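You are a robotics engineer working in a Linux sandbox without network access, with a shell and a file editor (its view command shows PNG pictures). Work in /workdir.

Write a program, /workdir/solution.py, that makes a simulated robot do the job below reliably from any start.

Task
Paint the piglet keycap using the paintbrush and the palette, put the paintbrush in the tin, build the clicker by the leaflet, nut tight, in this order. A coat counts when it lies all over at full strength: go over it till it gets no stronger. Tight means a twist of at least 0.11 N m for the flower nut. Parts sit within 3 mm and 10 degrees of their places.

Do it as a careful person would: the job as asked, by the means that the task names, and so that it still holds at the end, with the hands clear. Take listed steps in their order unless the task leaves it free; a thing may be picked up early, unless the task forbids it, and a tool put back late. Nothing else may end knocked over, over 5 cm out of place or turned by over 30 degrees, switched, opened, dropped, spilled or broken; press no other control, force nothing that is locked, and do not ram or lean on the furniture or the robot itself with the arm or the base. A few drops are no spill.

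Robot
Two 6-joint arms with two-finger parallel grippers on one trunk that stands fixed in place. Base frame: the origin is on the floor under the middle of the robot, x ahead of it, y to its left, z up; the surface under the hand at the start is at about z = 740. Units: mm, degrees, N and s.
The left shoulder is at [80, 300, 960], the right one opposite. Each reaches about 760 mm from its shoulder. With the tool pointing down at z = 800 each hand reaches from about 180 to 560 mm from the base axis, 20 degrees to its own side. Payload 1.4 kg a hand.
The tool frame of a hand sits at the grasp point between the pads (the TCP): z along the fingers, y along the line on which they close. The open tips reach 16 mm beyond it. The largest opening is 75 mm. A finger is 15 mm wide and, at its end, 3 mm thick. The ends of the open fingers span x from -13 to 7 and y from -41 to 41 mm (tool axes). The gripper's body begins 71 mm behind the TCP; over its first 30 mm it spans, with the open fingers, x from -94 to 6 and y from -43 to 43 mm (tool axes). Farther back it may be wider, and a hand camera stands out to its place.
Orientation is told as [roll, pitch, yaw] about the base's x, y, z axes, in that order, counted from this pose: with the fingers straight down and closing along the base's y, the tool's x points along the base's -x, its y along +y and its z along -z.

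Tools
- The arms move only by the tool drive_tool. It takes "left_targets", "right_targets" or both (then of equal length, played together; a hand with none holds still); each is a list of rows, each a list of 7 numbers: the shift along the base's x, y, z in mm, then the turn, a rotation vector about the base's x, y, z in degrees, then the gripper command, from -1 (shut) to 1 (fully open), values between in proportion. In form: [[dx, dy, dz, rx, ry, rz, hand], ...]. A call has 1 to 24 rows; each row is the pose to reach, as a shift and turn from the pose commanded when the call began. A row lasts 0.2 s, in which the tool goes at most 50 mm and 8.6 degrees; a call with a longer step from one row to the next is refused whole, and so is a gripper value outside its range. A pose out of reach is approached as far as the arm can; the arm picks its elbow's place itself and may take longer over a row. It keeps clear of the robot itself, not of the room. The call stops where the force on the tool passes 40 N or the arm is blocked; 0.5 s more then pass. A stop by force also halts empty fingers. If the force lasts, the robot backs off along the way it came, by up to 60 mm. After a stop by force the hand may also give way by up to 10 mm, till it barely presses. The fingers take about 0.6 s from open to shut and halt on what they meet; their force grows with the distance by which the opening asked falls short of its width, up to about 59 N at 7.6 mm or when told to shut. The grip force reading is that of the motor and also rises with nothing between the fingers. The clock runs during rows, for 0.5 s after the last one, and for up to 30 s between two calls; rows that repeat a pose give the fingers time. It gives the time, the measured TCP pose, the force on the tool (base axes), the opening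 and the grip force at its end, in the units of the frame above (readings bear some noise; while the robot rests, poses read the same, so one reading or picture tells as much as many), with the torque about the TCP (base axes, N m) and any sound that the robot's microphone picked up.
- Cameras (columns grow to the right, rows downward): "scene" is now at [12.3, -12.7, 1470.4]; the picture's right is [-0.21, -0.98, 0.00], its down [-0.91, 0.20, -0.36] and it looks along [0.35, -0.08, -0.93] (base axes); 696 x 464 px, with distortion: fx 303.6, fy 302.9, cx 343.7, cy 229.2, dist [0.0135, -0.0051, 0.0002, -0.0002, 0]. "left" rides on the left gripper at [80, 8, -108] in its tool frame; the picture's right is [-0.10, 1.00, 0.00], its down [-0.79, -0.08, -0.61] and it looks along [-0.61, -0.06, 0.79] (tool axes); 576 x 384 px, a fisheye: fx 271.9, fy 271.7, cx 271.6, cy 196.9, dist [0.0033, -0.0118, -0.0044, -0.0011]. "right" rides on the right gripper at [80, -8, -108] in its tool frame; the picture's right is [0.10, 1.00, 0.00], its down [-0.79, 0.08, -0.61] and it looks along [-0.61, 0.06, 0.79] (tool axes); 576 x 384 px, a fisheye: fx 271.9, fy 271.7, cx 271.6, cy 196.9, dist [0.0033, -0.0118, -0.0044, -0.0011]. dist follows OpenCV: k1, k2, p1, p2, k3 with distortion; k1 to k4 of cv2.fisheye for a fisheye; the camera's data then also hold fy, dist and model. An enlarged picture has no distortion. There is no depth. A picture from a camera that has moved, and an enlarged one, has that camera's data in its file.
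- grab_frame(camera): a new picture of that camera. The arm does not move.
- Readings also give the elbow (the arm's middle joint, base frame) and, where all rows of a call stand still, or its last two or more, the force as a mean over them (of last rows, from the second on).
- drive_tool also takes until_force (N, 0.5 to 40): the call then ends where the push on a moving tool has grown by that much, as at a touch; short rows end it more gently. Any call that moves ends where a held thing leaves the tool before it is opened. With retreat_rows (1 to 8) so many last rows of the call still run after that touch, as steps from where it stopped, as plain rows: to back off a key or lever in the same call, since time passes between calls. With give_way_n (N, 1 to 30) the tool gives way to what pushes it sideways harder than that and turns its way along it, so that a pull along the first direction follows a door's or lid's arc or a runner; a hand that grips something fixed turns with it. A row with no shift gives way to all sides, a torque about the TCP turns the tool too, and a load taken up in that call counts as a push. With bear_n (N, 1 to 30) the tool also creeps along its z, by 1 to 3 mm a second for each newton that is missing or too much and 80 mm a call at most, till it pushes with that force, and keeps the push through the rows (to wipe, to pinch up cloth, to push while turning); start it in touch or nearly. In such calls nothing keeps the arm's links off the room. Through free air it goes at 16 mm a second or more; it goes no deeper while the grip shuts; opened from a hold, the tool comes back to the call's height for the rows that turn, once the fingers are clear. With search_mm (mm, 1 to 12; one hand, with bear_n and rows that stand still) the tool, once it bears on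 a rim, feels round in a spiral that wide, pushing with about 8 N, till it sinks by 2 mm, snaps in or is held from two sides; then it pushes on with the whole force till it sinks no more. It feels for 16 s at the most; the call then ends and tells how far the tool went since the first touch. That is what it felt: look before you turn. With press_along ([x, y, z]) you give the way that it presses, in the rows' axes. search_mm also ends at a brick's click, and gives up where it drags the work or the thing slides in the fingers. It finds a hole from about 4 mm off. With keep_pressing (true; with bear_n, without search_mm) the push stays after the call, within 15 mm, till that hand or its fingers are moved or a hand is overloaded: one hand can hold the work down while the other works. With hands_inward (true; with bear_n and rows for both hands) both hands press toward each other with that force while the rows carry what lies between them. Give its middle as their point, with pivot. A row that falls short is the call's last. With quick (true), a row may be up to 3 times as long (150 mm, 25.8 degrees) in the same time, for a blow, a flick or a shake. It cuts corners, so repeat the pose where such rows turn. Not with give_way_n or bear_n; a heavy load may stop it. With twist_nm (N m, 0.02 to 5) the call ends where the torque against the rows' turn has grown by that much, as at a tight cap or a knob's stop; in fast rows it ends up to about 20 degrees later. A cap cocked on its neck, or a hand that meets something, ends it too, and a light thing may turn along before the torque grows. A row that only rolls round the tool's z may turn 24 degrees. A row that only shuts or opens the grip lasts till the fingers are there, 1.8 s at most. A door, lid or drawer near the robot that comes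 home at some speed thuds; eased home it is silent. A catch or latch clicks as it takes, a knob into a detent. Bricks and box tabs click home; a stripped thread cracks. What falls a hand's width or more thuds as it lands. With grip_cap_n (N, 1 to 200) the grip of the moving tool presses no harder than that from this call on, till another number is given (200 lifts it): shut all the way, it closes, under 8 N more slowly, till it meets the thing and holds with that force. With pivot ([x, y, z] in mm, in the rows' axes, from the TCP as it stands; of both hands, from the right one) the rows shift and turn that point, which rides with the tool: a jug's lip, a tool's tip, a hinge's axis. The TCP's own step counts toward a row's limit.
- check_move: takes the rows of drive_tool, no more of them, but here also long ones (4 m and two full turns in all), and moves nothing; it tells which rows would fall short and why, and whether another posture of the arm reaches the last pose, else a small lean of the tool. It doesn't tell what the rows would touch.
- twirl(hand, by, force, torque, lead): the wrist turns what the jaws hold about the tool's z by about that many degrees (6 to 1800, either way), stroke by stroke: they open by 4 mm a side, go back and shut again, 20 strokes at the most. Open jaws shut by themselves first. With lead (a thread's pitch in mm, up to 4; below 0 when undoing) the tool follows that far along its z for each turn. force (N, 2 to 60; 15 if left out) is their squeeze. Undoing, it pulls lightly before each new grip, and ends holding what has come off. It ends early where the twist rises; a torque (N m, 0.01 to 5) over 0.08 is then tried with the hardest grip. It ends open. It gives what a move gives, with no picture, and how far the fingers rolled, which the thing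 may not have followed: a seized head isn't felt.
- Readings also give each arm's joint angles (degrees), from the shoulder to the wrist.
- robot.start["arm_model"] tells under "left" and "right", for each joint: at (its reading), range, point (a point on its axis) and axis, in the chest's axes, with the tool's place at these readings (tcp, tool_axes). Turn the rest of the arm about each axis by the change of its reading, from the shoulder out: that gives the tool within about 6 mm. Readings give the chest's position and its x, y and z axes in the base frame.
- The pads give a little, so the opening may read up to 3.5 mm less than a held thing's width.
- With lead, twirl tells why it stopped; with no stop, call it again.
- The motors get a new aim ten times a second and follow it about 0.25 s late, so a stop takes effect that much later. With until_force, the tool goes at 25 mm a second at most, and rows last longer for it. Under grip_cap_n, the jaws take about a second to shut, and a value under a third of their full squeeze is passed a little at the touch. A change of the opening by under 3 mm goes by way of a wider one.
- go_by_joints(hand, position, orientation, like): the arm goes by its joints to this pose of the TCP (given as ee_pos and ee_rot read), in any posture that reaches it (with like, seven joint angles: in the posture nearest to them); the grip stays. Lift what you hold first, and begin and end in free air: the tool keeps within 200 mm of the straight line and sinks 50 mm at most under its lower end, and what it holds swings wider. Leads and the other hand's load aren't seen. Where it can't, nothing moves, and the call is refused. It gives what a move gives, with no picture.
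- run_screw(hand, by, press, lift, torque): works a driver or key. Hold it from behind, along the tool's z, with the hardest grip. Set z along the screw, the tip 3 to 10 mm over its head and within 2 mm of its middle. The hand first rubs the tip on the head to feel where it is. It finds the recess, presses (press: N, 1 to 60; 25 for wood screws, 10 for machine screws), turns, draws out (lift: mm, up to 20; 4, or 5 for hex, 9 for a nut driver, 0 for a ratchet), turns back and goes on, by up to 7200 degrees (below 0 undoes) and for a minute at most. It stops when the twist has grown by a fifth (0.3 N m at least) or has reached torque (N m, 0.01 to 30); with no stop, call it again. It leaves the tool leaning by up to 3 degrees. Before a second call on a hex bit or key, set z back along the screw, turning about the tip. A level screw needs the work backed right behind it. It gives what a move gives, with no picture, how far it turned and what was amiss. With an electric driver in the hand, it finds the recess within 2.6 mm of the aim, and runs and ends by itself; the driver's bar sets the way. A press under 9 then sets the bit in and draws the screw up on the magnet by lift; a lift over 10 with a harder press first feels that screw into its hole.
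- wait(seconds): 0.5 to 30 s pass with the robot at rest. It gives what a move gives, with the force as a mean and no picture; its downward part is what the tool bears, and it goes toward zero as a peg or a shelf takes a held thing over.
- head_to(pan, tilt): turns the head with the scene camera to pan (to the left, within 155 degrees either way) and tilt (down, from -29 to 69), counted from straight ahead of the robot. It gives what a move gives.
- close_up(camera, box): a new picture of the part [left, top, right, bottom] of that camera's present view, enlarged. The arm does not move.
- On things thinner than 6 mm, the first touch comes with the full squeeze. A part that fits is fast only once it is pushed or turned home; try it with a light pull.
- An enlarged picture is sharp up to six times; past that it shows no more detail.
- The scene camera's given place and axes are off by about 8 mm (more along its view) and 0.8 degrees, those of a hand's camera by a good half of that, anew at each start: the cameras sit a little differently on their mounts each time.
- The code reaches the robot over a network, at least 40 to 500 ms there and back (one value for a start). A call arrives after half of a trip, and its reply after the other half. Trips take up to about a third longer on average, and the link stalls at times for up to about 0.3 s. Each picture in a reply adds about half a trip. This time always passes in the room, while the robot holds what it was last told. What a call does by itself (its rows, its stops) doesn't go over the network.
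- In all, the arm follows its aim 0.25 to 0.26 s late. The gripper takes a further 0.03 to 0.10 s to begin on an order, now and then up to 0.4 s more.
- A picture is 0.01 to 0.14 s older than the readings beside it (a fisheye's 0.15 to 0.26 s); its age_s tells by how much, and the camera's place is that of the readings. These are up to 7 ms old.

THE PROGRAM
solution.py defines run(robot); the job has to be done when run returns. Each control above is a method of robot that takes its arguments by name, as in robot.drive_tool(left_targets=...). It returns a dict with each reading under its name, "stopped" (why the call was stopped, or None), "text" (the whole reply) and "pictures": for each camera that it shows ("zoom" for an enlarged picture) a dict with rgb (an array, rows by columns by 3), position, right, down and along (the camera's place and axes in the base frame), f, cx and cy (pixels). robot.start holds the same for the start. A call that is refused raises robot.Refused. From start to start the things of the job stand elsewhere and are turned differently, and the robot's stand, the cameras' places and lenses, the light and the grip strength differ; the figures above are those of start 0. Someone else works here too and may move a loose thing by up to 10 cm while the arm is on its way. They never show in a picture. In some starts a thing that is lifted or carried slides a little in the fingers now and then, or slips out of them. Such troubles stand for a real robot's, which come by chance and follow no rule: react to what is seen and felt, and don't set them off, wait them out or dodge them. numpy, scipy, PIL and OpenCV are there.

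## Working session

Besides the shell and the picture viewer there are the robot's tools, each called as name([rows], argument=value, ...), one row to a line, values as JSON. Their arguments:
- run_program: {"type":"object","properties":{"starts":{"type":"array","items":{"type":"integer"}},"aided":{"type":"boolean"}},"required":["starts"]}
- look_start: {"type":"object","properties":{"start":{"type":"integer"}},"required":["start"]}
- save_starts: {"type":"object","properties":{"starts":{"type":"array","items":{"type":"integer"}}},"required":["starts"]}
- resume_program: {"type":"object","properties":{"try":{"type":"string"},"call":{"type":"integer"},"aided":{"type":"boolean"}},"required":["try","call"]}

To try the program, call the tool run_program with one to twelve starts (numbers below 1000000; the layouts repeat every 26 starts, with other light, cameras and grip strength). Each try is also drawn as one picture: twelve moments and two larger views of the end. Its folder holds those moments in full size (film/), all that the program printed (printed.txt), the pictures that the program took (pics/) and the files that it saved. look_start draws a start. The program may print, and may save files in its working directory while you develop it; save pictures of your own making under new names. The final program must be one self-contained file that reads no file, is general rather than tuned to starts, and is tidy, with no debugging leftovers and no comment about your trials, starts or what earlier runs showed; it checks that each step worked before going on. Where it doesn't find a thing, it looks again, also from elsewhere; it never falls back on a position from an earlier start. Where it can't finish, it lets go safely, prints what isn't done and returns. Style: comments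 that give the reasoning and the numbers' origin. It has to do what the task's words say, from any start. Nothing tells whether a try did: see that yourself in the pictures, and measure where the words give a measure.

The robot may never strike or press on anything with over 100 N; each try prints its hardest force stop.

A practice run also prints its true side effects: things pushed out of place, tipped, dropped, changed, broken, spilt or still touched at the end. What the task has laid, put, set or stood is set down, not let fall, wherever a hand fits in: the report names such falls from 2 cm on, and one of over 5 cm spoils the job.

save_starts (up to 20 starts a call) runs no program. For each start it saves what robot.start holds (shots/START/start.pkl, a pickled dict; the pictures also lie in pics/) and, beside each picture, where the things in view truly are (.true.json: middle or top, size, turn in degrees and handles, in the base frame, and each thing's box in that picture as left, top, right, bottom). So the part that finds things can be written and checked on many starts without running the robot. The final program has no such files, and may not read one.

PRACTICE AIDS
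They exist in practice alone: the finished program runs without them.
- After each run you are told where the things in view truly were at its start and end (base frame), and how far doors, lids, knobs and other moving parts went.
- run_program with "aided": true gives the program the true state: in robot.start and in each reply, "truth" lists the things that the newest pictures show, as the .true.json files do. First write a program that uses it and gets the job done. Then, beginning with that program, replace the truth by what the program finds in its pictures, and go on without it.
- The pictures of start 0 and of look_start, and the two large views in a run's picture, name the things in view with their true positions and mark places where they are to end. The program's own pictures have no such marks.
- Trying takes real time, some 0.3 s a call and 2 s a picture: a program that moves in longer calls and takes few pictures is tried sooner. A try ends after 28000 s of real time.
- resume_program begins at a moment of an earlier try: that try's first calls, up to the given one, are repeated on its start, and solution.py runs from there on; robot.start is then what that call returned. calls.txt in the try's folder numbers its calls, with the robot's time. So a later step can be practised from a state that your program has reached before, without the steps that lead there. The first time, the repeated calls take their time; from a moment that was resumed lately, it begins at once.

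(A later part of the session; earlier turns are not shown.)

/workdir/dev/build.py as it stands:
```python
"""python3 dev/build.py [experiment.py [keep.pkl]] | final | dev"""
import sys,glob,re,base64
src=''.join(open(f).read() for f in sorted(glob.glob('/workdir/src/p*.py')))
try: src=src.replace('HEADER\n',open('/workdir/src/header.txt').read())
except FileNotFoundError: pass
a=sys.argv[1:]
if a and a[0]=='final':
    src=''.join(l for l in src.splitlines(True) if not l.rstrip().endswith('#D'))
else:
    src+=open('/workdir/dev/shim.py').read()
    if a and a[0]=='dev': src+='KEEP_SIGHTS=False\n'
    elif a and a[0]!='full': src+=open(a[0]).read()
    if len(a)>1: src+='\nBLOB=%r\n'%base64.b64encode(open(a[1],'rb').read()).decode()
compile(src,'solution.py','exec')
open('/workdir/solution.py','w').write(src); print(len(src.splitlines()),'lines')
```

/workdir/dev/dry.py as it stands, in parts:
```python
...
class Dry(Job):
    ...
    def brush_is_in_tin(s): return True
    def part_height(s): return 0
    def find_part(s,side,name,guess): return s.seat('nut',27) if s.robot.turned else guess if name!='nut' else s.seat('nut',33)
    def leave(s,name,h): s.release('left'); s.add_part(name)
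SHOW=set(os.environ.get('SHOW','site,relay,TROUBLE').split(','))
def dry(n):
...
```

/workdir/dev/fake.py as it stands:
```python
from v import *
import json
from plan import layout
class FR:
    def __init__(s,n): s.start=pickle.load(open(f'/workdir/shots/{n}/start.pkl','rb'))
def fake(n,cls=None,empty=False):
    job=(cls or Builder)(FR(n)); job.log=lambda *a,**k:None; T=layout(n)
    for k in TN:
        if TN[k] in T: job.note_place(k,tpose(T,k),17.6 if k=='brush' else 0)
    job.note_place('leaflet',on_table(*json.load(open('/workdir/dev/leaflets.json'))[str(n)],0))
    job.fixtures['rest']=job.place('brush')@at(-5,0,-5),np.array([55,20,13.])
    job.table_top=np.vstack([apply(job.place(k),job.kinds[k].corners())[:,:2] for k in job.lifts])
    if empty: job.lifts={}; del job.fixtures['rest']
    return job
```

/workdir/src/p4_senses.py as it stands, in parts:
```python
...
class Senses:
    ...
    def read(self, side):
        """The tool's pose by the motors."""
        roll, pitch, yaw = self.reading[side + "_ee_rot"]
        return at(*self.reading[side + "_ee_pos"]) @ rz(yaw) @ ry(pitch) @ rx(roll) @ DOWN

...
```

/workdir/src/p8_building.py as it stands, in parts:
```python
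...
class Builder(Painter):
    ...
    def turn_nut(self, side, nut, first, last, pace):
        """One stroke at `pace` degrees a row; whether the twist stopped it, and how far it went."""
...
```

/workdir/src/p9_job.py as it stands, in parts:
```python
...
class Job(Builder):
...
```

```bash
cd /workdir/src; cat p4_senses.py; cat ../dev/shim.py 2>/dev/null | head -120; ls ../dev
```

```text
# ---------------------------------------------------------------------------------------------
# Where everything is. The motors' readings and the cameras' mounts are off by some degrees and
# millimetres, so these errors are estimated together with the things' places from every look.
# ---------------------------------------------------------------------------------------------

class Estimate:
    """An iterated Kalman filter over named groups of numbers."""

    def __init__(self):
        self.slots, self.mean, self.covariance = {}, np.zeros(0), np.zeros((0, 0))

    def __getitem__(self, key):
        return self.mean[self.slots[key]]

    def start(self, key, value, spread):
        if key not in self.slots:
            self.slots[key] = len(self.mean) + np.arange(len(spread))
            self.mean = np.pad(self.mean, (0, len(spread)))
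            self.covariance = np.pad(self.covariance, (0, len(spread)))
        self.loosen(key, spread, keep=0.0)
        self.mean[self.slots[key]] = value

    def loosen(self, key, spread, keep=1.0):
        slots = self.slots[key]
        self.mean[slots] *= keep
        self.covariance[slots] *= keep
        self.covariance[:, slots] *= keep
        self.covariance[slots, slots] += np.square(spread)

    def slope(self, function, keys):
        value = function()
        slope = np.zeros((len(value), len(self.mean)))
        for slot in np.concatenate([self.slots[key] for key in keys]):
            self.mean[slot] += 0.01
            slope[:, slot] = (function() - value) / 0.01
            self.mean[slot] -= 0.01
        return value, slope

    def doubt(self, function, keys):
        """The function's value and its covariance."""
        value, slope = self.slope(function, keys)
        return value, slope @ self.covariance @ slope.T

    def update(self, miss, keys, noise):
        """Take in a measurement; miss() tells by how much the estimate disagrees with it."""
        before = self.mean.copy()
        for _ in range(3):
            value, slope = self.slope(miss, keys)
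            spread = slope @ self.covariance
            gain = np.linalg.solve(spread @ slope.T + noise, spread).T
            self.mean = before - gain @ (value + slope @ (before - self.mean))
        self.covariance = self.covariance - gain @ spread
        self.covariance = (self.covariance + self.covariance.T) / 2


SAG = np.array([0.12, 0.2, 0.2, 0.25, 0.2, 0.25])   # the joints' error that changes with posture
SAG_RANGE = 35.0                                    # degrees of travel over which it does so
TABLE_MIDDLE, TABLE_HALF = np.array([450.0, 0.0]), (340, 620)       # all that the arms can reach


class Senses:
    """The robot's readings and pictures, and what follows from them."""

    def __init__(self, robot):
        self.robot, self.reading = robot, robot.start
        self.kinds = dict(KINDS)
        self.lifts = {}         # the things that lie about, with their height over the table
        self.loads = {}         # hand: the thing in it and its pose in that hand's camera
        self.lenses = {eye: View(picture) for eye, picture in robot.start["pictures"].items()}
        self.mounts = {side: inv(self.read(side)) @ self.lenses[side].given for side in SIDE}
        self.scene_given = self.lenses["scene"].given
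        self.last_posture = {}
        self.state = Estimate()
        self.state.start("scene", 0, (8, 8, 18, 0.8, 0.8, 0.8))
        for side in SIDE:
            self.state.start((side, "offsets"), 0, np.full(6, 2.0))
            self.state.start((side, "sag"), 0, SAG)
            self.state.start((side, "mount"), 0, (3, 3, 8, 0.4, 0.4, 0.4))
            self.last_posture[side] = inverse(side, self.read(side))

    def call(self, control, **arguments):
        self.reading = getattr(self.robot, control)(**arguments)
        return self.reading

    def read(self, side):
        """The tool's pose by the motors."""
        roll, pitch, yaw = self.reading[side + "_ee_rot"]
        return at(*self.reading[side + "_ee_pos"]) @ rz(yaw) @ ry(pitch) @ rx(roll) @ DOWN

    def width(self, side):
        return self.reading[side + "_grip_width"]

    def joint_error(self, side):
        return self.state[side, "offsets"] + self.state[side, "sag"]

    def joints(self, side, read=None):
        return inverse(side, self.read(side) if read is None else read) + self.joint_error(side)

    def tool(self, side, read=None):
        """The tool's true pose."""
        return forward(side, self.joints(side, read))

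    def mount(self, side):
        return self.mounts[side] @ to_pose(self.state[side, "mount"])

    def camera(self, eye, view=None):
        """The camera's true pose, now or when it took `view`."""
        if eye == "scene":
            return self.scene_given @ to_pose(self.state["scene"])
        read = None if view is None else view.given @ inv(self.mounts[eye])
        return self.tool(eye, read) @ self.mount(eye)

    def errors(self, eye):
        return ["scene"] if eye == "scene" else [(eye, "offsets"), (eye, "sag"), (eye, "mount")]

    def place(self, name):
        return up(self.lifts[name]) @ on_table(*self.state[name])

    def note_place(self, name, pose, lift=0.0, spread=(40, 40, 20)):
        """Start a thing's estimate anew, as a rule so loosely that the next look decides."""
        self.lifts[name] = lift
        self.state.start(name, (pose[0, 3], pose[1, 3], yaw_of(pose)), spread)

    def hold(self, side):
        """The held thing's pose in the tool's frame."""
        return self.mount(side) @ self.loads[side][1]

    def picture(self, eye, points=None, margin=8.0):
        """A picture enlarged on points in the camera's frame, or a whole one."""
        lens, saturation = self.lenses[eye], 1.0 if eye == "scene" else HAND_SATURATION
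        if points is not None:
            pixels = lens.project(points)
            low, high = pixels.min(0), pixels.max(0)
            aspect = np.array([1.5 if eye == "scene" else 1.0, 1.0])
            side = ((high - low + 2 * margin * lens.f / norm(points).min()) / aspect).max()
            size = aspect * max(side, lens.size[0] / 6 / aspect[0])     # sharp up to six times
            if size[1] < 0.7 * lens.size[1]:
                low = np.clip((low + high - size) / 2, 0, lens.size - size)
                reply = self.robot.close_up(camera=eye, box=[*map(float, np.r_[low, low + size])])
                return View(reply["pictures"]["zoom"], saturation, lens.table)
        return View(self.robot.grab_frame(camera=eye)["pictures"][eye], saturation, lens.table)

    def screens(self, eye, with_load=True):
        """The gripper and its load, which hide things from the hand's camera."""
        if eye == "scene":
            return []
        screens = [apply(inv(self.mount(eye)), solid)
                   for solid in [GRIPPER_BODY, *finger_solids(self.width(eye))]]
        if with_load and eye in self.loads:
            name, pose = self.loads[eye]
            screens.append(apply(pose, self.kinds[name].shape.points()))
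        return screens

    def find_fingers(self, side):
        """Fix the hand's camera to its open fingers."""
        shape, tips = fingers_shape(self.width(side)), (FINGER_FRONT, 0, FINGER[0][0])
        guess = inv(self.mount(side))
        view = self.picture(side, apply(guess, shape.points()), 10)
        fit = max((Fit(view, shape, guess @ at(x, y, 0), (8, 8, 8, 0.3, 0.3, 0.3), 5)
                   for x in (-6, 0, 6) for y in (-5, 0, 5)), key=lambda fit: fit.share)
        self.log("fingers", side, fit.share, gap(inv(guess), inv(fit.pose)), fit=fit)  #D
        if fit.share < 0.55:
            return False
        self.state.update(lambda: apply(inv(self.mount(side)), tips) - apply(fit.pose, tips),
                          [(side, "mount")], np.diag([0.15, 0.3, 0.5]) ** 2)
        return True

    def allow_for_travel(self, eye):
        """What earlier looks told of the joints' sag fades as the arm moves away."""
        if eye != "scene":
            posture = inverse(eye, self.read(eye))
            keep = 0.98 * np.exp(-0.5 * (norm(posture - self.last_posture[eye]) / SAG_RANGE) ** 2)
            self.state.loosen((eye, "sag"), SAG * np.sqrt(1 - keep ** 2), keep)
            self.last_posture[eye] = posture

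    def expect(self, eye, name):
        """A thing's pose in the camera's frame, and how far off that may be."""
        guess = inv(self.camera(eye)) @ self.place(name)
        _, covariance = self.state.doubt(lambda: gap(self.camera(eye) @ guess, self.place(name)),
                                         self.errors(eye) + [name])
        return guess, np.sqrt(np.diag(covariance))

    def take_in(self, eye, name, fit):
        """Add a sighting to the estimate, unless the thing does not lie flat on the table."""
        keys, period = self.errors(eye) + [name], self.kinds[name].period
        seen = self.camera(eye, fit.view) @ fit.pose
        spin = (self.state[name][2] - yaw_of(seen)) / period
        pose = fit.pose @ rz(period * round(spin))
        noise = fit.covariance + np.diag([0.1, 0.1, 0.25, 0.15, 0.15, 0.1]) ** 2
        if name == "brush":
            noise[3, 3] += 100          # a round rod does not show its roll

        def miss():
            return gap(self.camera(eye, fit.view) @ pose, self.place(name))

        def surprise():
            value, covariance = self.state.doubt(miss, keys)
            return value @ np.linalg.solve(covariance + noise, value)

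        self.log("see", eye, name, f"share {fit.share:.2f} seen {fit.seen:.2f} chi {surprise():.0f}", miss(), np.sqrt(np.diag(noise)), fit=fit, sight=(eye, name, pose, noise))  #D
        if surprise() > 25:         # beyond chance for six numbers: the thing has been moved
            self.note_place(name, self.camera(eye, fit.view) @ pose, self.lifts[name])
            if surprise() > 60:
                return False
        self.state.update(miss, keys, noise)
        return True

    def look_at(self, eye, name):
        """Look at a thing where it is thought to be; whether it is there."""
        kind = self.kinds[name]
        self.allow_for_travel(eye)
        self.state.loosen(name, (0.4, 0.4, 0.3))
        guess, spread = self.expect(eye, name)
        reach = np.clip(2.5 * spread[:3].max(), 3, 6)
        view = self.picture(eye, apply(guess, kind.corners()), 6 + 2 * min(spread[:3].max(), 12))
        guess = inv(self.camera(eye, view)) @ self.place(name)
        fit = Fit(view, kind.shape, guess, 3 * spread + (2, 2, 1, 0.5, 0.5, 3), reach,
                  self.screens(eye))
        if name == "brush" and (end := ferrule_ends(view, fit.pose)[0]) is not None:
            slide = apply(inv(fit.pose), end)[0] - FERRULE[0, 0]
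            fit = Fit(view, kind.shape, fit.pose @ at(slide, 0, 0), (1, 3, 3, 0.5, 1, 3), 1,
                      self.screens(eye))
            self.log("slide", slide, *ferrule_ends.debug)  #D
        if fit.share >= 0.5 and fit.count >= 30:
            if name not in CAPS or read_face(view, fit.pose)[:2] == (name, 0):
                return self.take_in(eye, name, fit)
        self.log("not there", eye, name, fit.share, fit.count, spread, fit=fit)  #D
        return False

    def look_for(self, eye, names, middle=TABLE_MIDDLE, half=TABLE_HALF, wide=None):
        """Search a part of the table for a thing, or for several caps; those not found."""
        missing, kind = list(names), self.kinds[names[0]]
        wide = wide or self.picture(eye)
        self.allow_for_travel(eye)
        for lift in kind.lifts:
            for place in search(wide, self.camera(eye, wide), kind, middle, half,
                                4 + 3 * len(names), lift):
                if any(self.covers(other, place) for other in self.lifts if other not in missing
                       and self.kinds[other].size.max() > 100 and missing != ["brush"]):
                    continue
                guess = inv(self.camera(eye)) @ place
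                _, covariance = self.state.doubt(lambda: gap(self.camera(eye) @ guess, place),
                                                 self.errors(eye))
                spread = 2 * np.sqrt(np.diag(covariance)) + (15, 15, 2, 0.5, 0.5, 15)
                view = self.picture(eye, apply(guess, kind.corners()), 25)
                ways = kind.others
                if ways is EITHER_WAY and names[0] in self.lifts:
                    # A part of it looks much the same either way round, and a push does not
                    # turn it end for end.
                    heading = self.place(names[0])[:2, 0]
                    ways = [way for way in ways if (place @ way)[:2, 0] @ heading > 0]
                name, fit = identify(view, names[0], self.kinds, [guess @ way for way in ways],
                                     spread, self.screens(eye))
                self.log("candidate", eye, names[0], name, place[:2, 3], f"{fit.share:.2f} {fit.count}", fit.match if name in CAPS else identify.shares, fit=fit)  #D
                if name in missing and fit.share >= 0.5 and fit.count >= 30:
                    if self.lifts.get(name) != lift:
                        self.note_place(name, self.camera(eye, view) @ fit.pose, lift)
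                    if self.take_in(eye, name, fit):
                        missing.remove(name)
                if not missing:
                    return []
        return missing

    def covers(self, name, pose):
        """Whether a place lies within a thing's footprint, or behind the leaflet's foot."""
        x, y, _ = apply(inv(self.place(name)), pose[:3, 3])
        if name == "leaflet":
            return x > 0 and abs(y) < 230
        length, width, _ = self.kinds[name].size
        return abs(x) < length / 2 and abs(y) < width / 2


# ---- dev shim ----
import os, pickle, time, traceback, base64
np.set_printoptions(precision=2, suppress=True, linewidth=220)
_TN={'base':'clicker base','cover':'clicker cover','nut':'flower nut','brush':'paintbrush','tin':'tin','palette':'palette',**{a:a+' keycap' for a in CAPS}}
class _G: out=None; n=0; calls=0; truth={}; clock=0; sights=[]
def _w(*a):
    if _G.out is None: _G.out=open('log.txt','w'); os.makedirs('dbg',exist_ok=True)
    print(f'[{_G.calls} {_G.clock:.0f}]',*[(f'{x:.2f}' if isinstance(x,float) else x) for x in a],file=_G.out,flush=True)
def _draw(fit):
    v=fit.view; im=np.ascontiguousarray(np.clip(v.rgb,0,255).astype(np.uint8)[:,:,::-1])
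    if hasattr(fit,'debug'):
        P,E,m=fit.debug
        for u,r in zip(v.project(apply(fit.pose,P)),m):
            cv2.circle(im,(int(u[0]*16),int(u[1]*16)),16,(0,255,0) if abs(r)<1.2 else (255,0,255),-1,cv2.LINE_AA,4)
    return im
def _log(self,*a,fit=None,sight=None,view=None,image=None,truth=None):
    tag=''
    if fit is not None or view is not None or image is not None:
        _w.__call__ if _G.out else _w('start')
        _G.n+=1; tag=f'#{_G.n}'
        im=_draw(fit) if fit is not None else np.clip(view.rgb if view is not None else image,0,255).astype(np.uint8)[:,:,::-1]
        cv2.imwrite(f'dbg/{_G.n:03d}_'+'_'.join(str(x).replace(' ','') for x in a[:3] if isinstance(x,(str,int)))[:30]+'.jpg',im,[1,93])
        v=fit.view if fit is not None else view
        if v is not None: _G.sights.append(dict(n=_G.n,a=a[:3],view={k:x for k,x in v.__dict__.items() if k!='rgb'},rgb=np.clip(v.rgb,0,255).astype(np.uint8),pose=None if fit is None else fit.pose,cov=None if fit is None else fit.covariance,
            cams={e:self.camera(e) for e in ('left','right','scene')},loads=dict(self.loads),widths={s:self.width(s) for s in SIDE},mounts={s:self.mount(s) for s in SIDE},places={n:self.place(n) for n in self.lifts},truth=dict(_G.truth)))
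    _w(*a,tag)
    if truth: _truth(self,*truth)
Senses.log=_log
def _done(job,steps):
    _keep(job,str(len(steps))); _truth(job)
Senses.done=_done
def _go(robot,left,until=0):
    job=_restore(Job,robot,BLOB); steps=list(job.steps())[-left:]
    while len(steps)>until and job.attempt(*steps[0]):
        del steps[0]; job.done(steps)
    return job
class _Robot:
    def __init__(s,robot): s._r=robot; s.start=robot.start; s.Refused=robot.Refused; s._note(robot.start)
    def _note(s,r):
        for t in r.get('truth',[]) or []:
            if 'centre' in t: _G.truth[t['name']]=t
        if 'clock' in r: _G.clock=r['clock']
    def __getattr__(s,name):
        def f(**k):
            r=getattr(s._r,name)(**k); _G.calls+=1; s._note(r)
            if name not in('grab_frame','close_up'):
                hs=[h for h in SIDE if h+'_targets' in k or k.get('hand')==h]
                opts={a:b for a,b in k.items() if not a.endswith('_targets')}
                for h in hs:
                    rows=k.get(h+'_targets',[[0]])
                    _w('   >',name[:5],h[0],len(rows),np.round(rows[-1],1).tolist(),opts or '','=>',r[h+'_ee_pos'],r[h+'_ee_rot'],'F',r[h+'_force'],'T',r[h+'_ft_torque'],'w',r[h+'_grip_width'],r[h+'_finger_force'],r['stopped'] or '')
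                extra=[l for l in r['text'].split('\n') if l and not l.startswith(('clock','left_','right_','chest','head pan'))]
                if extra and (opts or name!='drive_tool' or r['stopped'] or 'reach' in r['text'] or 'sound' in r['text'] or 'hear' in r['text']): _w('   text:',' | '.join(extra)[:600])
            return r
        return f
def _truth(job,*names):
    for n in names or job.lifts:
        t=_G.truth.get(_TN.get(n,n))
        if t: _w('  truth',n,t['centre'],t.get('yaw'),t.get('tilt'),t.get('foot_top_z'),'| est',job.state[n] if n in job.lifts else '')
def _keep(job,tag):
    d={k:v for k,v in job.__dict__.items() if k not in('robot','reading')}
    def plain(x):
        if isinstance(x,(Estimate,View,Kind,Shape)): return ('@',type(x).__name__,{k:plain(v) for k,v in x.__dict__.items() if k!='rgb'})
        if isinstance(x,dict): return {k:plain(v) for k,v in x.items()}
        if isinstance(x,Grasp): return ('#',tuple(x))
        return x
    d['kinds']={k:v for k,v in d['kinds'].items() if KINDS.get(k) is not v}
    pickle.dump(plain(d),open(f'keep_{tag}.pkl','wb')); _w('KEEP',tag,'call',_G.calls)
def _restore(cls,robot,blob):
    def rich(x):
        if isinstance(x,tuple) and len(x)==3 and isinstance(x[0],str) and x[0]=='@':
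            o=object.__new__(globals()[x[1]]); o.__dict__.update({k:rich(v) for k,v in x[2].items()}); return o
        if isinstance(x,dict): return {k:rich(v) for k,v in x.items()}
        if isinstance(x,tuple) and len(x)==2 and isinstance(x[0],str) and x[0]=='#': return Grasp(*x[1])
        return x
    job=object.__new__(cls); job.__dict__.update(rich(pickle.loads(base64.b64decode(blob)))); job.kinds={**KINDS,**job.kinds}
    job.robot=robot; job.reading=robot.start
    if 'left_ee_pos' not in job.reading: job.call('wait',seconds=0.5)
    return job
_real_run=globals().get('run')
def run(robot):
    r=_Robot(robot); t=time.time()
    try:
        (globals().get('experiment') or _real_run)(r)
    except Exception:
        _w(traceback.format_exc()); print(traceback.format_exc()[-600:])
    finally:
        _w('END real',time.time()-t)
        if KEEP_SIGHTS: pickle.dump(_G.sights,open('sights.pkl','wb'))
KEEP_SIGHTS=True
build.py
caps.pkl
d.py
dry.py
e1.py
e2.py
e3.py
e4.py
e5.py
e6.py
ed.py
edit1.py
edit10.py
edit11.py
edit12.py
edit2.py
edit3.py
edit4.py
edit5.py
edit6.py
edit7.py
edit8.py
edit9.py
fake.py
fit0.py
l.sh
leaflets.json
lib.py
maps.py
plan.py
raw.py
sheet.py
shim.py
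t1.py
t2.py
t3.py
t4.py
t5.py
t6.py
t7.py
tab.py
u1.py
u10.py
u11.py
u12.py
u13.py
u14.py
u15.py
u16.py
u17.py
u18.py
u19.py
u2.py
u20.py
u21.py
u3.py
u4.py
u5.py
u6.py
u7.py
u8.py
u9.py
v.py
w0.py
w1.py
w2.py
w3.py
w4.py
x1.py
x10.py
x10b.py
x11.py
x11b.py
x12.py
x12b.py
x13.py
x13b.py
x14.py
x14b.py
x15.py
x15b.py
x16.py
x16b.py
x17.py
x17b.py
x18.py
x18b.py
x19.py
x19b.py
x2.py
x20.py
x20b.py
x21.py
x21b.py
x22.py
x23.py
x24.py
x25.py
x26.py
x27.py
x28.py
x29.py
x3.py
x3b.py
x4.py
x4b.py
x5.py
x5b.py
x6.py
x6b.py
x7.py
x7b.py
x8.py
x8b.py
x9.py
x9b.py
xlib.py
```

```bash
cd /workdir/dev; python3 - <<'E'
s=open('dry.py').read()
s=s.replace("    def part_height(s): return 0\n","    def part_height(s): return 0\n    def turn_nut(s,*a):\n        s.robot.want=25.5; Job.turn_nut(s,*a); return s.robot.turned>2, 5 if s.robot.turned>2 else a[2]-a[3]\n")
open('dry.py','w').write(s)
E
OMP_NUM_THREADS=1 python3 dry.py | cut -c1-300; cd ..; python3 dev/build.py full; cp -r src src_bak_0130
```

```text
0 OK 296 2847 10s relay piglet -inf -0 [260, 120, 740, 0, 0, 150] ('left', Grasp(width=29, height=7, tip=2, x=0, yaw=270, lean=-15)) | relay piglet -inf -0 [260, 80, 740, 0, 0, 120] ('left', Grasp(width=29, height=7, tip=2, x=0, yaw=90, lean=-15)) | relay piglet -inf -0 [280, 100, 740, 0, 0, 60] ('l
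1 OK 333 3034 12s relay piglet -inf 0 [320, -60, 740, 0, 0, 0] ('left', Grasp(width=29, height=7, tip=2, x=0, yaw=270, lean=-15)) | relay piglet -inf 0 [320, -60, 740, 0, 0, 30] ('left', Grasp(width=29, height=7, tip=2, x=0, yaw=0, lean=-15)) | relay piglet -inf 0 [320, -60, 740, 0, 0, 120] ('left',
2 OK 342 3116 10s relay piglet -inf 0 [420, 60, 740, 0, 0, 60] ('left', Grasp(width=29, height=7, tip=2, x=0, yaw=180, lean=-15)) | relay piglet -inf 0 [420, 60, 740, 0, 0, 0] ('left', Grasp(width=29, height=7, tip=2, x=0, yaw=270, lean=-15)) | relay piglet -inf 0 [420, 60, 740, 0, 0, -120] ('left',
3 OK 332 3050 15s relay piglet -7 10 [400, -60, 740, 0, 0, 0] ('right', Grasp(width=29, height=7, tip=2, x=0, yaw=90, lean=-15)) | relay piglet -inf -1 [380, -60, 740, 0, 0, 0] ('left', Grasp(width=29, height=7, tip=2, x=0, yaw=270, lean=-15)) | relay piglet -inf -1 [380, -60, 740, 0, 0, -120] ('lef
4 OK 312 2967 16s relay piglet -inf 0 [300, 100, 740, 0, 0, 0] ('left', Grasp(width=29, height=7, tip=2, x=0, yaw=0, lean=-15)) | relay piglet -inf 0 [300, 100, 740, 0, 0, 60] ('left', Grasp(width=29, height=7, tip=2, x=0, yaw=270, lean=-15)) | relay piglet -inf 0 [300, 100, 740, 0, 0, 150] ('left',
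5 OK 307 2908 10s relay piglet -inf 0 [280, -20, 740, 0, 0, 30] ('left', Grasp(width=29, height=7, tip=2, x=0, yaw=270, lean=-15)) | relay piglet -inf 0 [280, -20, 740, 0, 0, 120] ('left', Grasp(width=29, height=7, tip=2, x=0, yaw=180, lean=-15)) | relay piglet -inf 0 [280, -20, 740, 0, 0, -150] ('l
7 OK 315 2930 10s relay piglet -inf 0 [300, -40, 740, 0, 0, 0] ('left', Grasp(width=29, height=7, tip=2, x=0, yaw=0, lean=-15)) | relay piglet -inf 0 [300, -40, 740, 0, 0, 30] ('left', Grasp(width=29, height=7, tip=2, x=0, yaw=270, lean=-15)) | relay piglet -inf 0 [300, -40, 740, 0, 0, 120] ('left',
8 OK 314 2941 7s relay piglet -inf 0 [400, 140, 740, 0, 0, 150] ('left', Grasp(width=29, height=7, tip=2, x=0, yaw=90, lean=-15)) | relay piglet -inf 0 [400, 140, 740, 0, 0, 0] ('left', Grasp(width=29, height=7, tip=2, x=0, yaw=270, lean=-15)) | relay piglet -inf 0 [400, 140, 740, 0, 0, 60] ('left',
9 OK 297 2734 7s relay piglet -inf 0 [340, 100, 740, 0, 0, 0] ('left', Grasp(width=29, height=7, tip=2, x=0, yaw=270, lean=-15)) | relay piglet -inf 0 [340, 100, 740, 0, 0, 60] ('left', Grasp(width=29, height=7, tip=2, x=0, yaw=0, lean=-15)) | relay piglet -inf 0 [340, 100, 740, 0, 0, 150] ('left', 
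6 OK 338 3092 32s relay piglet -7 12 [400, -60, 740, 0, 0, 0] ('right', Grasp(width=29, height=7, tip=2, x=0, yaw=90, lean=0)) | relay piglet -inf -0 [400, -40, 740, 0, 0, 0] ('left', Grasp(width=29, height=7, tip=2, x=0, yaw=270, lean=-15)) | relay piglet -inf -1 [400, -40, 740, 0, 0, -120] ('left'
11 OK 293 2799 10s relay piglet -inf 0 [440, 100, 740, 0, 0, 0] ('left', Grasp(width=29, height=7, tip=2, x=0, yaw=0, lean=-15)) | relay piglet -inf 0 [440, 100, 740, 0, 0, 60] ('left', Grasp(width=29, height=7, tip=2, x=0, yaw=270, lean=-15)) | relay piglet -inf 0 [440, 100, 740, 0, 0, 150] ('left'
12 OK 299 2828 10s relay piglet -inf 0 [320, 40, 740, 0, 0, 0] ('left', Grasp(width=29, height=7, tip=2, x=0, yaw=270, lean=-15)) | relay piglet -inf 0 [320, 40, 740, 0, 0, -120] ('left', Grasp(width=29, height=7, tip=2, x=0, yaw=0, lean=-15)) | relay piglet -inf 0 [320, 40, 740, 0, 0, 150] ('left',
10 OK 321 2964 37s relay piglet -inf 0 [340, 20, 740, 0, 0, 0] ('left', Grasp(width=29, height=7, tip=2, x=0, yaw=270, lean=-15)) | relay piglet -inf 0 [340, 20, 740, 0, 0, -120] ('left', Grasp(width=29, height=7, tip=2, x=0, yaw=0, lean=-15)) | relay piglet -inf 0 [340, 20, 740, 0, 0, 150] ('left',
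13 OK 310 2858 11s relay piglet -inf 0 [320, -60, 740, 0, 0, 90] ('left', Grasp(width=29, height=7, tip=2, x=0, yaw=180, lean=-15)) | relay piglet -inf 0 [320, -60, 740, 0, 0, 0] ('left', Grasp(width=29, height=7, tip=2, x=0, yaw=270, lean=-15)) | relay piglet -inf 0 [320, -60, 740, 0, 0, -90] ('lef
14 OK 290 2717 10s relay piglet -inf 0 [280, 140, 740, 0, 0, 60] ('left', Grasp(width=29, height=7, tip=2, x=0, yaw=0, lean=-15)) | relay piglet -inf 0 [300, 140, 740, 0, 0, 60] ('left', Grasp(width=29, height=7, tip=2, x=0, yaw=180, lean=-15)) | relay piglet -inf 0 [300, 140, 740, 0, 0, 150] ('left
15 OK 301 2887 9s relay piglet -inf -0 [500, 120, 740, 0, 0, 0] ('left', Grasp(width=29, height=7, tip=2, x=0, yaw=0, lean=-15)) | relay piglet -inf -2 [500, 120, 740, 0, 0, 60] ('left', Grasp(width=29, height=7, tip=2, x=0, yaw=270, lean=-15)) | relay piglet -inf -2 [500, 120, 740, 0, 0, 150] ('lef
16 OK 294 2777 8s relay piglet -inf 0 [400, 80, 740, 0, 0, 150] ('left', Grasp(width=29, height=7, tip=2, x=0, yaw=90, lean=-15)) | relay piglet -inf 0 [400, 80, 740, 0, 0, 0] ('left', Grasp(width=29, height=7, tip=2, x=0, yaw=270, lean=-15)) | relay piglet -inf 0 [400, 80, 740, 0, 0, 60] ('left', G
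17 OK 316 2942 13s relay piglet -inf 0 [300, 20, 740, 0, 0, 0] ('left', Grasp(width=29, height=7, tip=2, x=0, yaw=270, lean=-15)) | relay piglet -inf 0 [300, 20, 740, 0, 0, 30] ('left', Grasp(width=29, height=7, tip=2, x=0, yaw=0, lean=-15)) | relay piglet -inf 0 [300, 20, 740, 0, 0, 120] ('left', G
18 OK 320 2948 15s relay piglet -inf -1 [380, -60, 740, 0, 0, 0] ('left', Grasp(width=29, height=7, tip=2, x=0, yaw=270, lean=-15)) | relay piglet -inf -1 [380, -60, 740, 0, 0, -120] ('left', Grasp(width=29, height=7, tip=2, x=0, yaw=0, lean=-15)) | relay piglet -inf -1 [380, -60, 740, 0, 0, 150] ('
19 OK 291 2726 10s relay piglet -inf 0 [360, 100, 740, 0, 0, 0] ('left', Grasp(width=29, height=7, tip=2, x=0, yaw=0, lean=-15)) | relay piglet -inf 0 [360, 100, 740, 0, 0, 60] ('left', Grasp(width=29, height=7, tip=2, x=0, yaw=270, lean=-15)) | relay piglet -inf 0 [360, 100, 740, 0, 0, 150] ('left'
21 OK 294 2806 8s relay piglet -inf 0 [420, 200, 740, 0, 0, 90] ('left', Grasp(width=29, height=7, tip=2, x=0, yaw=180, lean=-15)) | relay piglet -inf 0 [420, 200, 740, 0, 0, 0] ('left', Grasp(width=29, height=7, tip=2, x=0, yaw=270, lean=-15)) | relay piglet -inf 0 [420, 200, 740, 0, 0, -90] ('left
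20 OK 299 2822 9s relay piglet -inf 0 [300, 100, 740, 0, 0, 0] ('left', Grasp(width=29, height=7, tip=2, x=0, yaw=0, lean=-15)) | relay piglet -inf 0 [300, 100, 740, 0, 0, 60] ('left', Grasp(width=29, height=7, tip=2, x=0, yaw=270, lean=-15)) | relay piglet -inf 0 [300, 100, 740, 0, 0, 150] ('left',
22 OK 312 2992 17s relay piglet -inf 0 [380, 60, 740, 0, 0, 150] ('left', Grasp(width=29, height=7, tip=2, x=0, yaw=90, lean=-15)) | relay piglet -inf 0 [380, 60, 740, 0, 0, 0] ('left', Grasp(width=29, height=7, tip=2, x=0, yaw=270, lean=-15)) | relay piglet -inf 0 [380, 60, 740, 0, 0, 60] ('left', 
23 OK 345 3191 30s relay piglet -inf -1 [360, -60, 740, 0, 0, 120] ('left', Grasp(width=29, height=7, tip=2, x=0, yaw=90, lean=-15)) | relay piglet -inf -1 [360, -60, 740, 0, 0, 30] ('left', Grasp(width=29, height=7, tip=2, x=0, yaw=180, lean=-15)) | relay piglet -inf 0 [360, -60, 740, 0, 0, 0] ('le
24 OK 309 2943 18s relay piglet -inf -1 [480, 60, 740, 0, 0, 180] ('left', Grasp(width=29, height=7, tip=2, x=0, yaw=90, lean=-15)) | relay piglet -inf -1 [480, 60, 740, 0, 0, 90] ('left', Grasp(width=29, height=7, tip=2, x=0, yaw=180, lean=-15)) | relay piglet -inf -1 [480, 60, 740, 0, 0, 0] ('left
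25 OK 308 2908 17s relay piglet -1 10 [380, 120, 740, 0, 0, -90] ('left', Grasp(width=29, height=7, tip=2, x=0, yaw=90, lean=0)) | relay piglet -inf 0 [380, 120, 740, 0, 0, 180] ('left', Grasp(width=29, height=7, tip=2, x=0, yaw=90, lean=-15)) | relay piglet -inf 0 [380, 120, 740, 0, 0, 90] ('left',
2332 lines
```

run_program(starts=[0,3,5,15,13,6], aided=true)

```text
start 0: the program ran to its end; ended at 94 s after 63 calls; force stops 0; side effects: none; picture: runs/053_start0/film.png
truly, at the start (base frame, mm): paintbrush middle [310.0, -308.0, 762.0], turned 2.0 degrees; piglet keycap middle [246.0, 120.0, 747.0], turned -40.0 degrees; palette middle [400.0, -224.0, 745.0], turned -104.0 degrees; tin top [229.0, -242.0, 744.0], turned -94.0 degrees; clicker base middle [275.0, -48.0, 759.0], turned -4.0 degrees; clicker cover middle [512.0, 285.0, 744.0], turned 163.0 degrees; flower nut middle [244.0, 279.0, 747.0], turned 67.0 degrees; hen keycap middle [354.0, 281.0, 747.0], turned 106.0 degrees; cow keycap middle [388.0, 50.0, 747.0], turned -85.0 degrees; panda keycap middle [209.0, 194.0, 747.0], turned -91.0 degrees; brush rest middle [311.0, -313.0, 752.0], turned -88.0 degrees; tin middle [229.0, -242.0, 749.0], turned -94.0 degrees; fourth switch stem middle [311.0, -50.0, 774.0], slid to -0.0 (shut 0.0, open 3.0); third switch stem middle [273.0, -48.0, 774.0], slid to -0.0 (shut 0.0, open 3.0); leaflet middle [582.0, -49.0, 873.0], turned -90.0 degrees; second switch stem middle [235.0, -45.0, 774.0], slid to -0.0 (shut 0.0, open 3.0)
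truly, at the end (base frame, mm): paintbrush middle [310.0, -308.0, 762.0], turned 2.0 degrees; piglet keycap middle [172.0, 82.0, 747.0], turned -44.0 degrees; palette middle [400.0, -224.0, 745.0], turned -104.0 degrees; tin top [229.0, -242.0, 744.0], turned -94.0 degrees; clicker base middle [275.0, -48.0, 759.0], turned -4.0 degrees; clicker cover middle [512.0, 285.0, 744.0], turned 163.0 degrees; flower nut middle [244.0, 279.0, 747.0], turned 67.0 degrees; hen keycap middle [354.0, 281.0, 747.0], turned 106.0 degrees; cow keycap middle [388.0, 50.0, 747.0], turned -85.0 degrees; panda keycap middle [209.0, 194.0, 747.0], turned -91.0 degrees; brush rest middle [311.0, -313.0, 752.0], turned -88.0 degrees; tin middle [229.0, -242.0, 749.0], turned -94.0 degrees
truly, parts that move: fourth switch stem slides from 0 (shut) to 3 (open) mm: -0 at the start, -0 to -0 on the way, -0 at the end; third switch stem slides from 0 (shut) to 3 (open) mm: -0 at the start, -0 to -0 on the way, -0 at the end; second switch stem slides from 0 (shut) to 3 (open) mm: -0 at the start, -0 to -0 on the way, -0 at the end; first switch stem slides from 0 (shut) to 3 (open) mm: -0 at the start, -0 to -0 on the way, -0 at the end
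paint the piglet's first wall: the piglet has been moved
paint the piglet's first wall: the piglet is out of reach
paint the piglet's first wall: the piglet is out of reach
paint the piglet's first wall: the piglet is out of reach
paint the piglet's first wall: the piglet is out of reach
paint the piglet's first wall: the piglet is out of reach
paint the piglet's first wall: the piglet is out of reach
paint the piglet's first wall: the piglet is out of reach
Not done: paint the piglet's first wall; paint the piglet's second wall; paint the piglet's third wall; paint the piglet's fourth wall; put the brush in the tin; lay the piglet down; make room to build; put the cover on; put the nut on; tighten the nut; click the hen on; click the cow on; click the panda on; click the piglet on; take the hands away

start 3: the program ran to its end; ended at 1801 s after 986 calls; force stops 0; side effects: none; picture: runs/053_start3/film.png
truly, at the start (base frame, mm): paintbrush middle [467.0, -361.0, 762.0], turned 2.0 degrees; piglet keycap middle [428.0, -91.0, 747.0], turned -21.0 degrees; palette middle [560.0, -393.0, 745.0], turned -75.0 degrees; tin top [363.0, -374.0, 744.0], turned -96.0 degrees; clicker base middle [518.0, -135.0, 759.0], turned -90.0 degrees; clicker cover middle [351.0, 198.0, 744.0], turned -86.0 degrees; flower nut middle [577.0, 255.0, 747.0], turned 70.0 degrees; hen keycap middle [478.0, 66.0, 747.0], turned 9.0 degrees; cow keycap middle [514.0, 130.0, 747.0], turned 158.0 degrees; panda keycap middle [423.0, 174.0, 747.0], turned -71.0 degrees; tin middle [363.0, -374.0, 749.0], turned -96.0 degrees; brush rest middle [468.0, -366.0, 752.0], turned -88.0 degrees; fourth switch stem middle [518.0, -171.0, 774.0], slid to -0.0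 (shut 0.0, open 3.0); third switch stem middle [518.0, -133.0, 774.0], slid to -0.0 (shut 0.0, open 3.0); second switch stem middle [518.0, -95.0, 774.0], slid to -0.0 (shut 0.0, open 3.0); first switch stem middle [518.0, -57.0, 774.0], slid to -0.0 (shut 0.0, open 3.0)
truly, at the end (base frame, mm): paintbrush middle [363.0, -374.0, 749.0], turned -8.0 degrees; piglet keycap middle [450.0, -135.0, 781.0], turned -42.0 degrees; palette middle [561.0, -394.0, 745.0], turned -75.0 degrees; tin top [368.0, -374.0, 744.0], turned -96.0 degrees; clicker base middle [424.0, -110.0, 759.0], turned -44.0 degrees; clicker cover middle [424.0, -110.0, 762.0], turned -44.0 degrees; flower nut middle [485.0, -168.0, 774.0], turned 28.0 degrees; hen keycap middle [367.0, -56.0, 781.0], turned -44.0 degrees; cow keycap middle [395.0, -82.0, 781.0], turned -44.0 degrees; panda keycap middle [422.0, -108.0, 781.0], turned -44.0 degrees; tin middle [368.0, -374.0, 749.0], turned -96.0 degrees; brush rest middle [467.0, -366.0, 752.0], turned -88.0 degrees; fourth switch stem middle [450.0, -135.0, 774.0], slid to -0.0 (shut 0.0, open 3.0)
truly, parts that move: fourth switch stem slides from 0 (shut) to 3 (open) mm: -0 at the start, -0 to 3 on the way, -0 at the end; third switch stem slides from 0 (shut) to 3 (open) mm: -0 at the start, -0 to 3 on the way, -0 at the end; second switch stem slides from 0 (shut) to 3 (open) mm: -0 at the start, -0 to 3 on the way, -0 at the end; first switch stem slides from 0 (shut) to 3 (open) mm: -0 at the start, -0 to 3 on the way, -0 at the end
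put the cover on: the cover has caught on the switches
put the nut on: the nut has missed the stud
click the cow on: the cow does not click on
click the cow on: the cow does not click on
click the cow on: the cow does not click on
click the cow on: the cow does not click on
click the cow on: the cow does not click on
click the cow on: the cow does not click on
click the cow on: the cow does not click on
Done.

start 5: the program ran to its end; ended at 1462 s after 771 calls; force stops 0; side effects: none; picture: runs/053_start5/film.png
truly, at the start (base frame, mm): paintbrush middle [372.0, -278.0, 762.0], turned 0.0 degrees; piglet keycap middle [279.0, -13.0, 747.0], turned 9.0 degrees; palette middle [459.0, -279.0, 745.0], turned -91.0 degrees; tin top [281.0, -339.0, 744.0], turned -91.0 degrees; clicker base middle [469.0, -83.0, 759.0], turned 89.0 degrees; clicker cover middle [524.0, 248.0, 744.0], turned -110.0 degrees; flower nut middle [327.0, 358.0, 747.0], turned 71.0 degrees; hen keycap middle [303.0, 181.0, 747.0], turned -12.0 degrees; cow keycap middle [423.0, 168.0, 747.0], turned -74.0 degrees; panda keycap middle [298.0, 127.0, 747.0], turned 141.0 degrees; brush rest middle [372.0, -283.0, 752.0], turned -90.0 degrees; tin middle [281.0, -339.0, 749.0], turned -91.0 degrees; first switch stem middle [468.0, -161.0, 774.0], slid to -0.0 (shut 0.0, open 3.0); second switch stem middle [468.0, -123.0, 774.0], slid to -0.0 (shut 0.0, open 3.0); third switch stem middle [469.0, -85.0, 774.0], slid to -0.0 (shut 0.0, open 3.0); fourth switch stem middle [470.0, -47.0, 774.0], slid to -0.0 (shut 0.0, open 3.0)
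truly, at the end (base frame, mm): paintbrush middle [278.0, -342.0, 748.0], turned -1.0 degrees; piglet keycap middle [410.0, 37.0, 781.0], turned 56.0 degrees; palette middle [459.0, -279.0, 745.0], turned -91.0 degrees; tin top [277.0, -338.0, 744.0], turned -91.0 degrees; clicker base middle [390.0, 7.0, 759.0], turned 56.0 degrees; clicker cover middle [391.0, 7.0, 762.0], turned 56.0 degrees; flower nut middle [437.0, 78.0, 774.0], turned 162.0 degrees; hen keycap middle [347.0, -58.0, 781.0], turned 57.0 degrees; cow keycap middle [368.0, -26.0, 781.0], turned 56.0 degrees; panda keycap middle [389.0, 5.0, 781.0], turned 56.0 degrees; tin middle [277.0, -338.0, 749.0], turned -91.0 degrees; brush rest middle [373.0, -283.0, 752.0], turned -90.0 degrees
truly, parts that move: first switch stem slides from 0 (shut) to 3 (open) mm: -0 at the start, -0 to 3 on the way, -0 at the end; second switch stem slides from 0 (shut) to 3 (open) mm: -0 at the start, -0 to 3 on the way, -0 at the end; third switch stem slides from 0 (shut) to 3 (open) mm: -0 at the start, -0 to 3 on the way, -0 at the end; fourth switch stem slides from 0 (shut) to 3 (open) mm: -0 at the start, -0 to 3 on the way, -0 at the end
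put the nut on: the nut has been moved
Done.

start 15: the program ran to its end; ended at 1691 s after 1131 calls; force stops 0; side effects: none; picture: runs/053_start15/film.png
truly, at the start (base frame, mm): paintbrush middle [462.0, -240.0, 762.0], turned 0.0 degrees; piglet keycap middle [531.0, 110.0, 747.0], turned 22.0 degrees; palette middle [555.0, -182.0, 745.0], turned 71.0 degrees; tin top [375.0, -264.0, 744.0], turned -98.0 degrees; clicker base middle [459.0, -35.0, 759.0], turned 18.0 degrees; clicker cover middle [617.0, 365.0, 744.0], turned -79.0 degrees; flower nut middle [389.0, 326.0, 747.0], turned -96.0 degrees; hen keycap middle [378.0, 178.0, 747.0], turned -123.0 degrees; cow keycap middle [539.0, 184.0, 747.0], turned -157.0 degrees; panda keycap middle [322.0, 239.0, 747.0], turned -83.0 degrees; tin middle [375.0, -264.0, 749.0], turned -98.0 degrees; brush rest middle [463.0, -245.0, 752.0], turned -90.0 degrees; first switch stem middle [385.0, -59.0, 774.0], slid to -0.0 (shut 0.0, open 3.0); second switch stem middle [421.0, -47.0, 774.0], slid to -0.0 (shut 0.0, open 3.0); third switch stem middle [457.0, -36.0, 774.0], slid to -0.0 (shut 0.0, open 3.0); fourth switch stem middle [493.0, -24.0, 774.0], slid to -0.0 (shut 0.0, open 3.0)
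truly, at the end (base frame, mm): paintbrush middle [370.0, -265.0, 749.0], turned -7.0 degrees; piglet keycap middle [350.0, 80.0, 781.0], turned 105.0 degrees; palette middle [555.0, -182.0, 745.0], turned 71.0 degrees; tin top [371.0, -263.0, 744.0], turned -97.0 degrees; clicker base middle [360.0, 45.0, 759.0], turned 105.0 degrees; clicker cover middle [359.0, 45.0, 762.0], turned 105.0 degrees; flower nut middle [338.0, 127.0, 774.0], turned -102.0 degrees; hen keycap middle [380.0, -31.0, 781.0], turned 105.0 degrees; cow keycap middle [370.0, 6.0, 781.0], turned 104.0 degrees; panda keycap middle [360.0, 43.0, 781.0], turned 105.0 degrees; tin middle [371.0, -263.0, 749.0], turned -97.0 degrees; brush rest middle [462.0, -245.0, 752.0], turned -90.0 degrees
truly, parts that move: first switch stem slides from 0 (shut) to 3 (open) mm: -0 at the start, -0 to 3 on the way, -0 at the end; second switch stem slides from 0 (shut) to 3 (open) mm: -0 at the start, -0 to 3 on the way, -0 at the end; third switch stem slides from 0 (shut) to 3 (open) mm: -0 at the start, -0 to 3 on the way, -0 at the end; fourth switch stem slides from 0 (shut) to 3 (open) mm: -0 at the start, -0 to 3 on the way, -0 at the end
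click the piglet on: the piglet has not stayed on its seat
click the piglet on: the piglet is nowhere to be seen
click the piglet on: the piglet is nowhere to be seen
click the piglet on: the piglet is nowhere to be seen
click the piglet on: the piglet is nowhere to be seen
click the piglet on: the piglet is nowhere to be seen
click the piglet on: the piglet is nowhere to be seen
click the piglet on: the piglet is nowhere to be seen
Not done: click the piglet on; take the hands away

start 13: the program ran to its end; ended at 1900 s after 1026 calls; force stops 0; side effects: none; picture: runs/053_start13/film.png
truly, at the start (base frame, mm): paintbrush middle [450.0, -326.0, 762.0], turned -2.0 degrees; piglet keycap middle [323.0, -64.0, 747.0], turned 90.0 degrees; palette middle [580.0, -438.0, 745.0], turned -155.0 degrees; tin top [307.0, -325.0, 744.0], turned -95.0 degrees; clicker base middle [504.0, -63.0, 759.0], turned -65.0 degrees; clicker cover middle [438.0, 276.0, 744.0], turned -2.0 degrees; flower nut middle [384.0, 207.0, 747.0], turned -99.0 degrees; hen keycap middle [327.0, 196.0, 747.0], turned 30.0 degrees; cow keycap middle [581.0, 114.0, 747.0], turned 165.0 degrees; panda keycap middle [322.0, -2.0, 747.0], turned -95.0 degrees; brush rest middle [450.0, -331.0, 752.0], turned -92.0 degrees; tin middle [307.0, -325.0, 749.0], turned -95.0 degrees; fourth switch stem middle [519.0, -96.0, 774.0], slid to -0.0 (shut 0.0, open 3.0); third switch stem middle [503.0, -61.0, 774.0], slid to -0.0 (shut 0.0, open 3.0); second switch stem middle [487.0, -27.0, 774.0], slid to -0.0 (shut 0.0, open 3.0); first switch stem middle [471.0, 8.0, 774.0], slid to -0.0 (shut 0.0, open 3.0)
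truly, at the end (base frame, mm): paintbrush middle [310.0, -325.0, 749.0], turned -5.0 degrees; piglet keycap middle [394.0, 19.0, 781.0], turned -87.0 degrees; palette middle [580.0, -438.0, 745.0], turned -155.0 degrees; tin top [307.0, -324.0, 744.0], turned -95.0 degrees; clicker base middle [392.0, 55.0, 759.0], turned -87.0 degrees; clicker cover middle [392.0, 55.0, 762.0], turned -87.0 degrees; flower nut middle [397.0, -30.0, 774.0], turned 6.0 degrees; hen keycap middle [388.0, 132.0, 781.0], turned -87.0 degrees; cow keycap middle [390.0, 95.0, 781.0], turned -88.0 degrees; panda keycap middle [392.0, 57.0, 781.0], turned -87.0 degrees; tin middle [307.0, -324.0, 749.0], turned -95.0 degrees; brush rest middle [451.0, -331.0, 752.0], turned -92.0 degrees
truly, parts that move: fourth switch stem slides from 0 (shut) to 3 (open) mm: -0 at the start, -0 to 3 on the way, -0 at the end; third switch stem slides from 0 (shut) to 3 (open) mm: -0 at the start, -0 to 3 on the way, -0 at the end; second switch stem slides from 0 (shut) to 3 (open) mm: -0 at the start, -0 to 3 on the way, -0 at the end; first switch stem slides from 0 (shut) to 3 (open) mm: -0 at the start, -0 to 3 on the way, -0 at the end; light switch rocker turns from -7 (shut) to 7 (open) degrees: 7 at the start, 7 to 7 on the way, 7 at the end
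click the piglet on: the piglet has not stayed on its seat
click the piglet on: the piglet is nowhere to be seen
click the piglet on: the piglet is nowhere to be seen
click the piglet on: the piglet is nowhere to be seen
click the piglet on: the piglet is nowhere to be seen
click the piglet on: the piglet is nowhere to be seen
click the piglet on: the piglet is nowhere to be seen
click the piglet on: the piglet is nowhere to be seen
Not done: click the piglet on; take the hands away

start 6: the program ran to its end; ended at 1913 s after 1188 calls; force stops 0; side effects: none; picture: runs/053_start6/film.png
truly, at the start (base frame, mm): paintbrush middle [463.0, -365.0, 762.0], turned 21.0 degrees; piglet keycap middle [418.0, -96.0, 747.0], turned -7.0 degrees; palette middle [586.0, -434.0, 745.0], turned -78.0 degrees; tin top [345.0, -375.0, 744.0], turned -89.0 degrees; clicker base middle [491.0, -196.0, 759.0], turned -1.0 degrees; clicker cover middle [677.0, 180.0, 744.0], turned 159.0 degrees; flower nut middle [394.0, 106.0, 747.0], turned 21.0 degrees; hen keycap middle [539.0, 77.0, 747.0], turned 46.0 degrees; cow keycap middle [488.0, -74.0, 747.0], turned 18.0 degrees; panda keycap middle [455.0, 95.0, 747.0], turned -42.0 degrees; first switch stem middle [413.0, -195.0, 774.0], slid to -0.0 (shut 0.0, open 3.0); second switch stem middle [451.0, -196.0, 774.0], slid to -0.0 (shut 0.0, open 3.0); tin middle [345.0, -375.0, 749.0], turned -89.0 degrees; brush rest middle [466.0, -370.0, 752.0], turned -69.0 degrees; third switch stem middle [489.0, -196.0, 774.0], slid to -0.0 (shut 0.0, open 3.0); fourth switch stem middle [527.0, -196.0, 774.0], slid to -0.0 (shut 0.0, open 3.0)
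truly, at the end (base frame, mm): paintbrush middle [347.0, -377.0, 749.0], turned 1.0 degrees; piglet keycap middle [348.0, -133.0, 781.0], turned -91.0 degrees; palette middle [586.0, -434.0, 745.0], turned -79.0 degrees; tin top [344.0, -374.0, 744.0], turned -89.0 degrees; clicker base middle [348.0, -97.0, 759.0], turned -90.0 degrees; clicker cover middle [347.0, -97.0, 762.0], turned -90.0 degrees; flower nut middle [348.0, -182.0, 774.0], turned -59.0 degrees; hen keycap middle [348.0, -19.0, 781.0], turned -91.0 degrees; cow keycap middle [348.0, -57.0, 781.0], turned -90.0 degrees; panda keycap middle [348.0, -95.0, 781.0], turned -90.0 degrees; tin middle [344.0, -374.0, 749.0], turned -89.0 degrees; brush rest middle [466.0, -369.0, 752.0], turned -70.0 degrees
truly, parts that move: first switch stem slides from 0 (shut) to 3 (open) mm: -0 at the start, -0 to 3 on the way, -0 at the end; second switch stem slides from 0 (shut) to 3 (open) mm: -0 at the start, -0 to 3 on the way, -0 at the end; third switch stem slides from 0 (shut) to 3 (open) mm: -0 at the start, -0 to 3 on the way, -0 at the end; fourth switch stem slides from 0 (shut) to 3 (open) mm: -0 at the start, -0 to 3 on the way, -0 at the end
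put the nut on: the nut has missed the stud
click the hen on: the hen has been moved
click the piglet on: the piglet has not stayed on its seat
click the piglet on: the piglet is nowhere to be seen
click the piglet on: the piglet is nowhere to be seen
click the piglet on: the piglet is nowhere to be seen
click the piglet on: the piglet is nowhere to be seen
click the piglet on: the piglet is nowhere to be seen
click the piglet on: the piglet is nowhere to be seen
click the piglet on: the piglet is nowhere to be seen
Not done: click the piglet on; take the hands away
```

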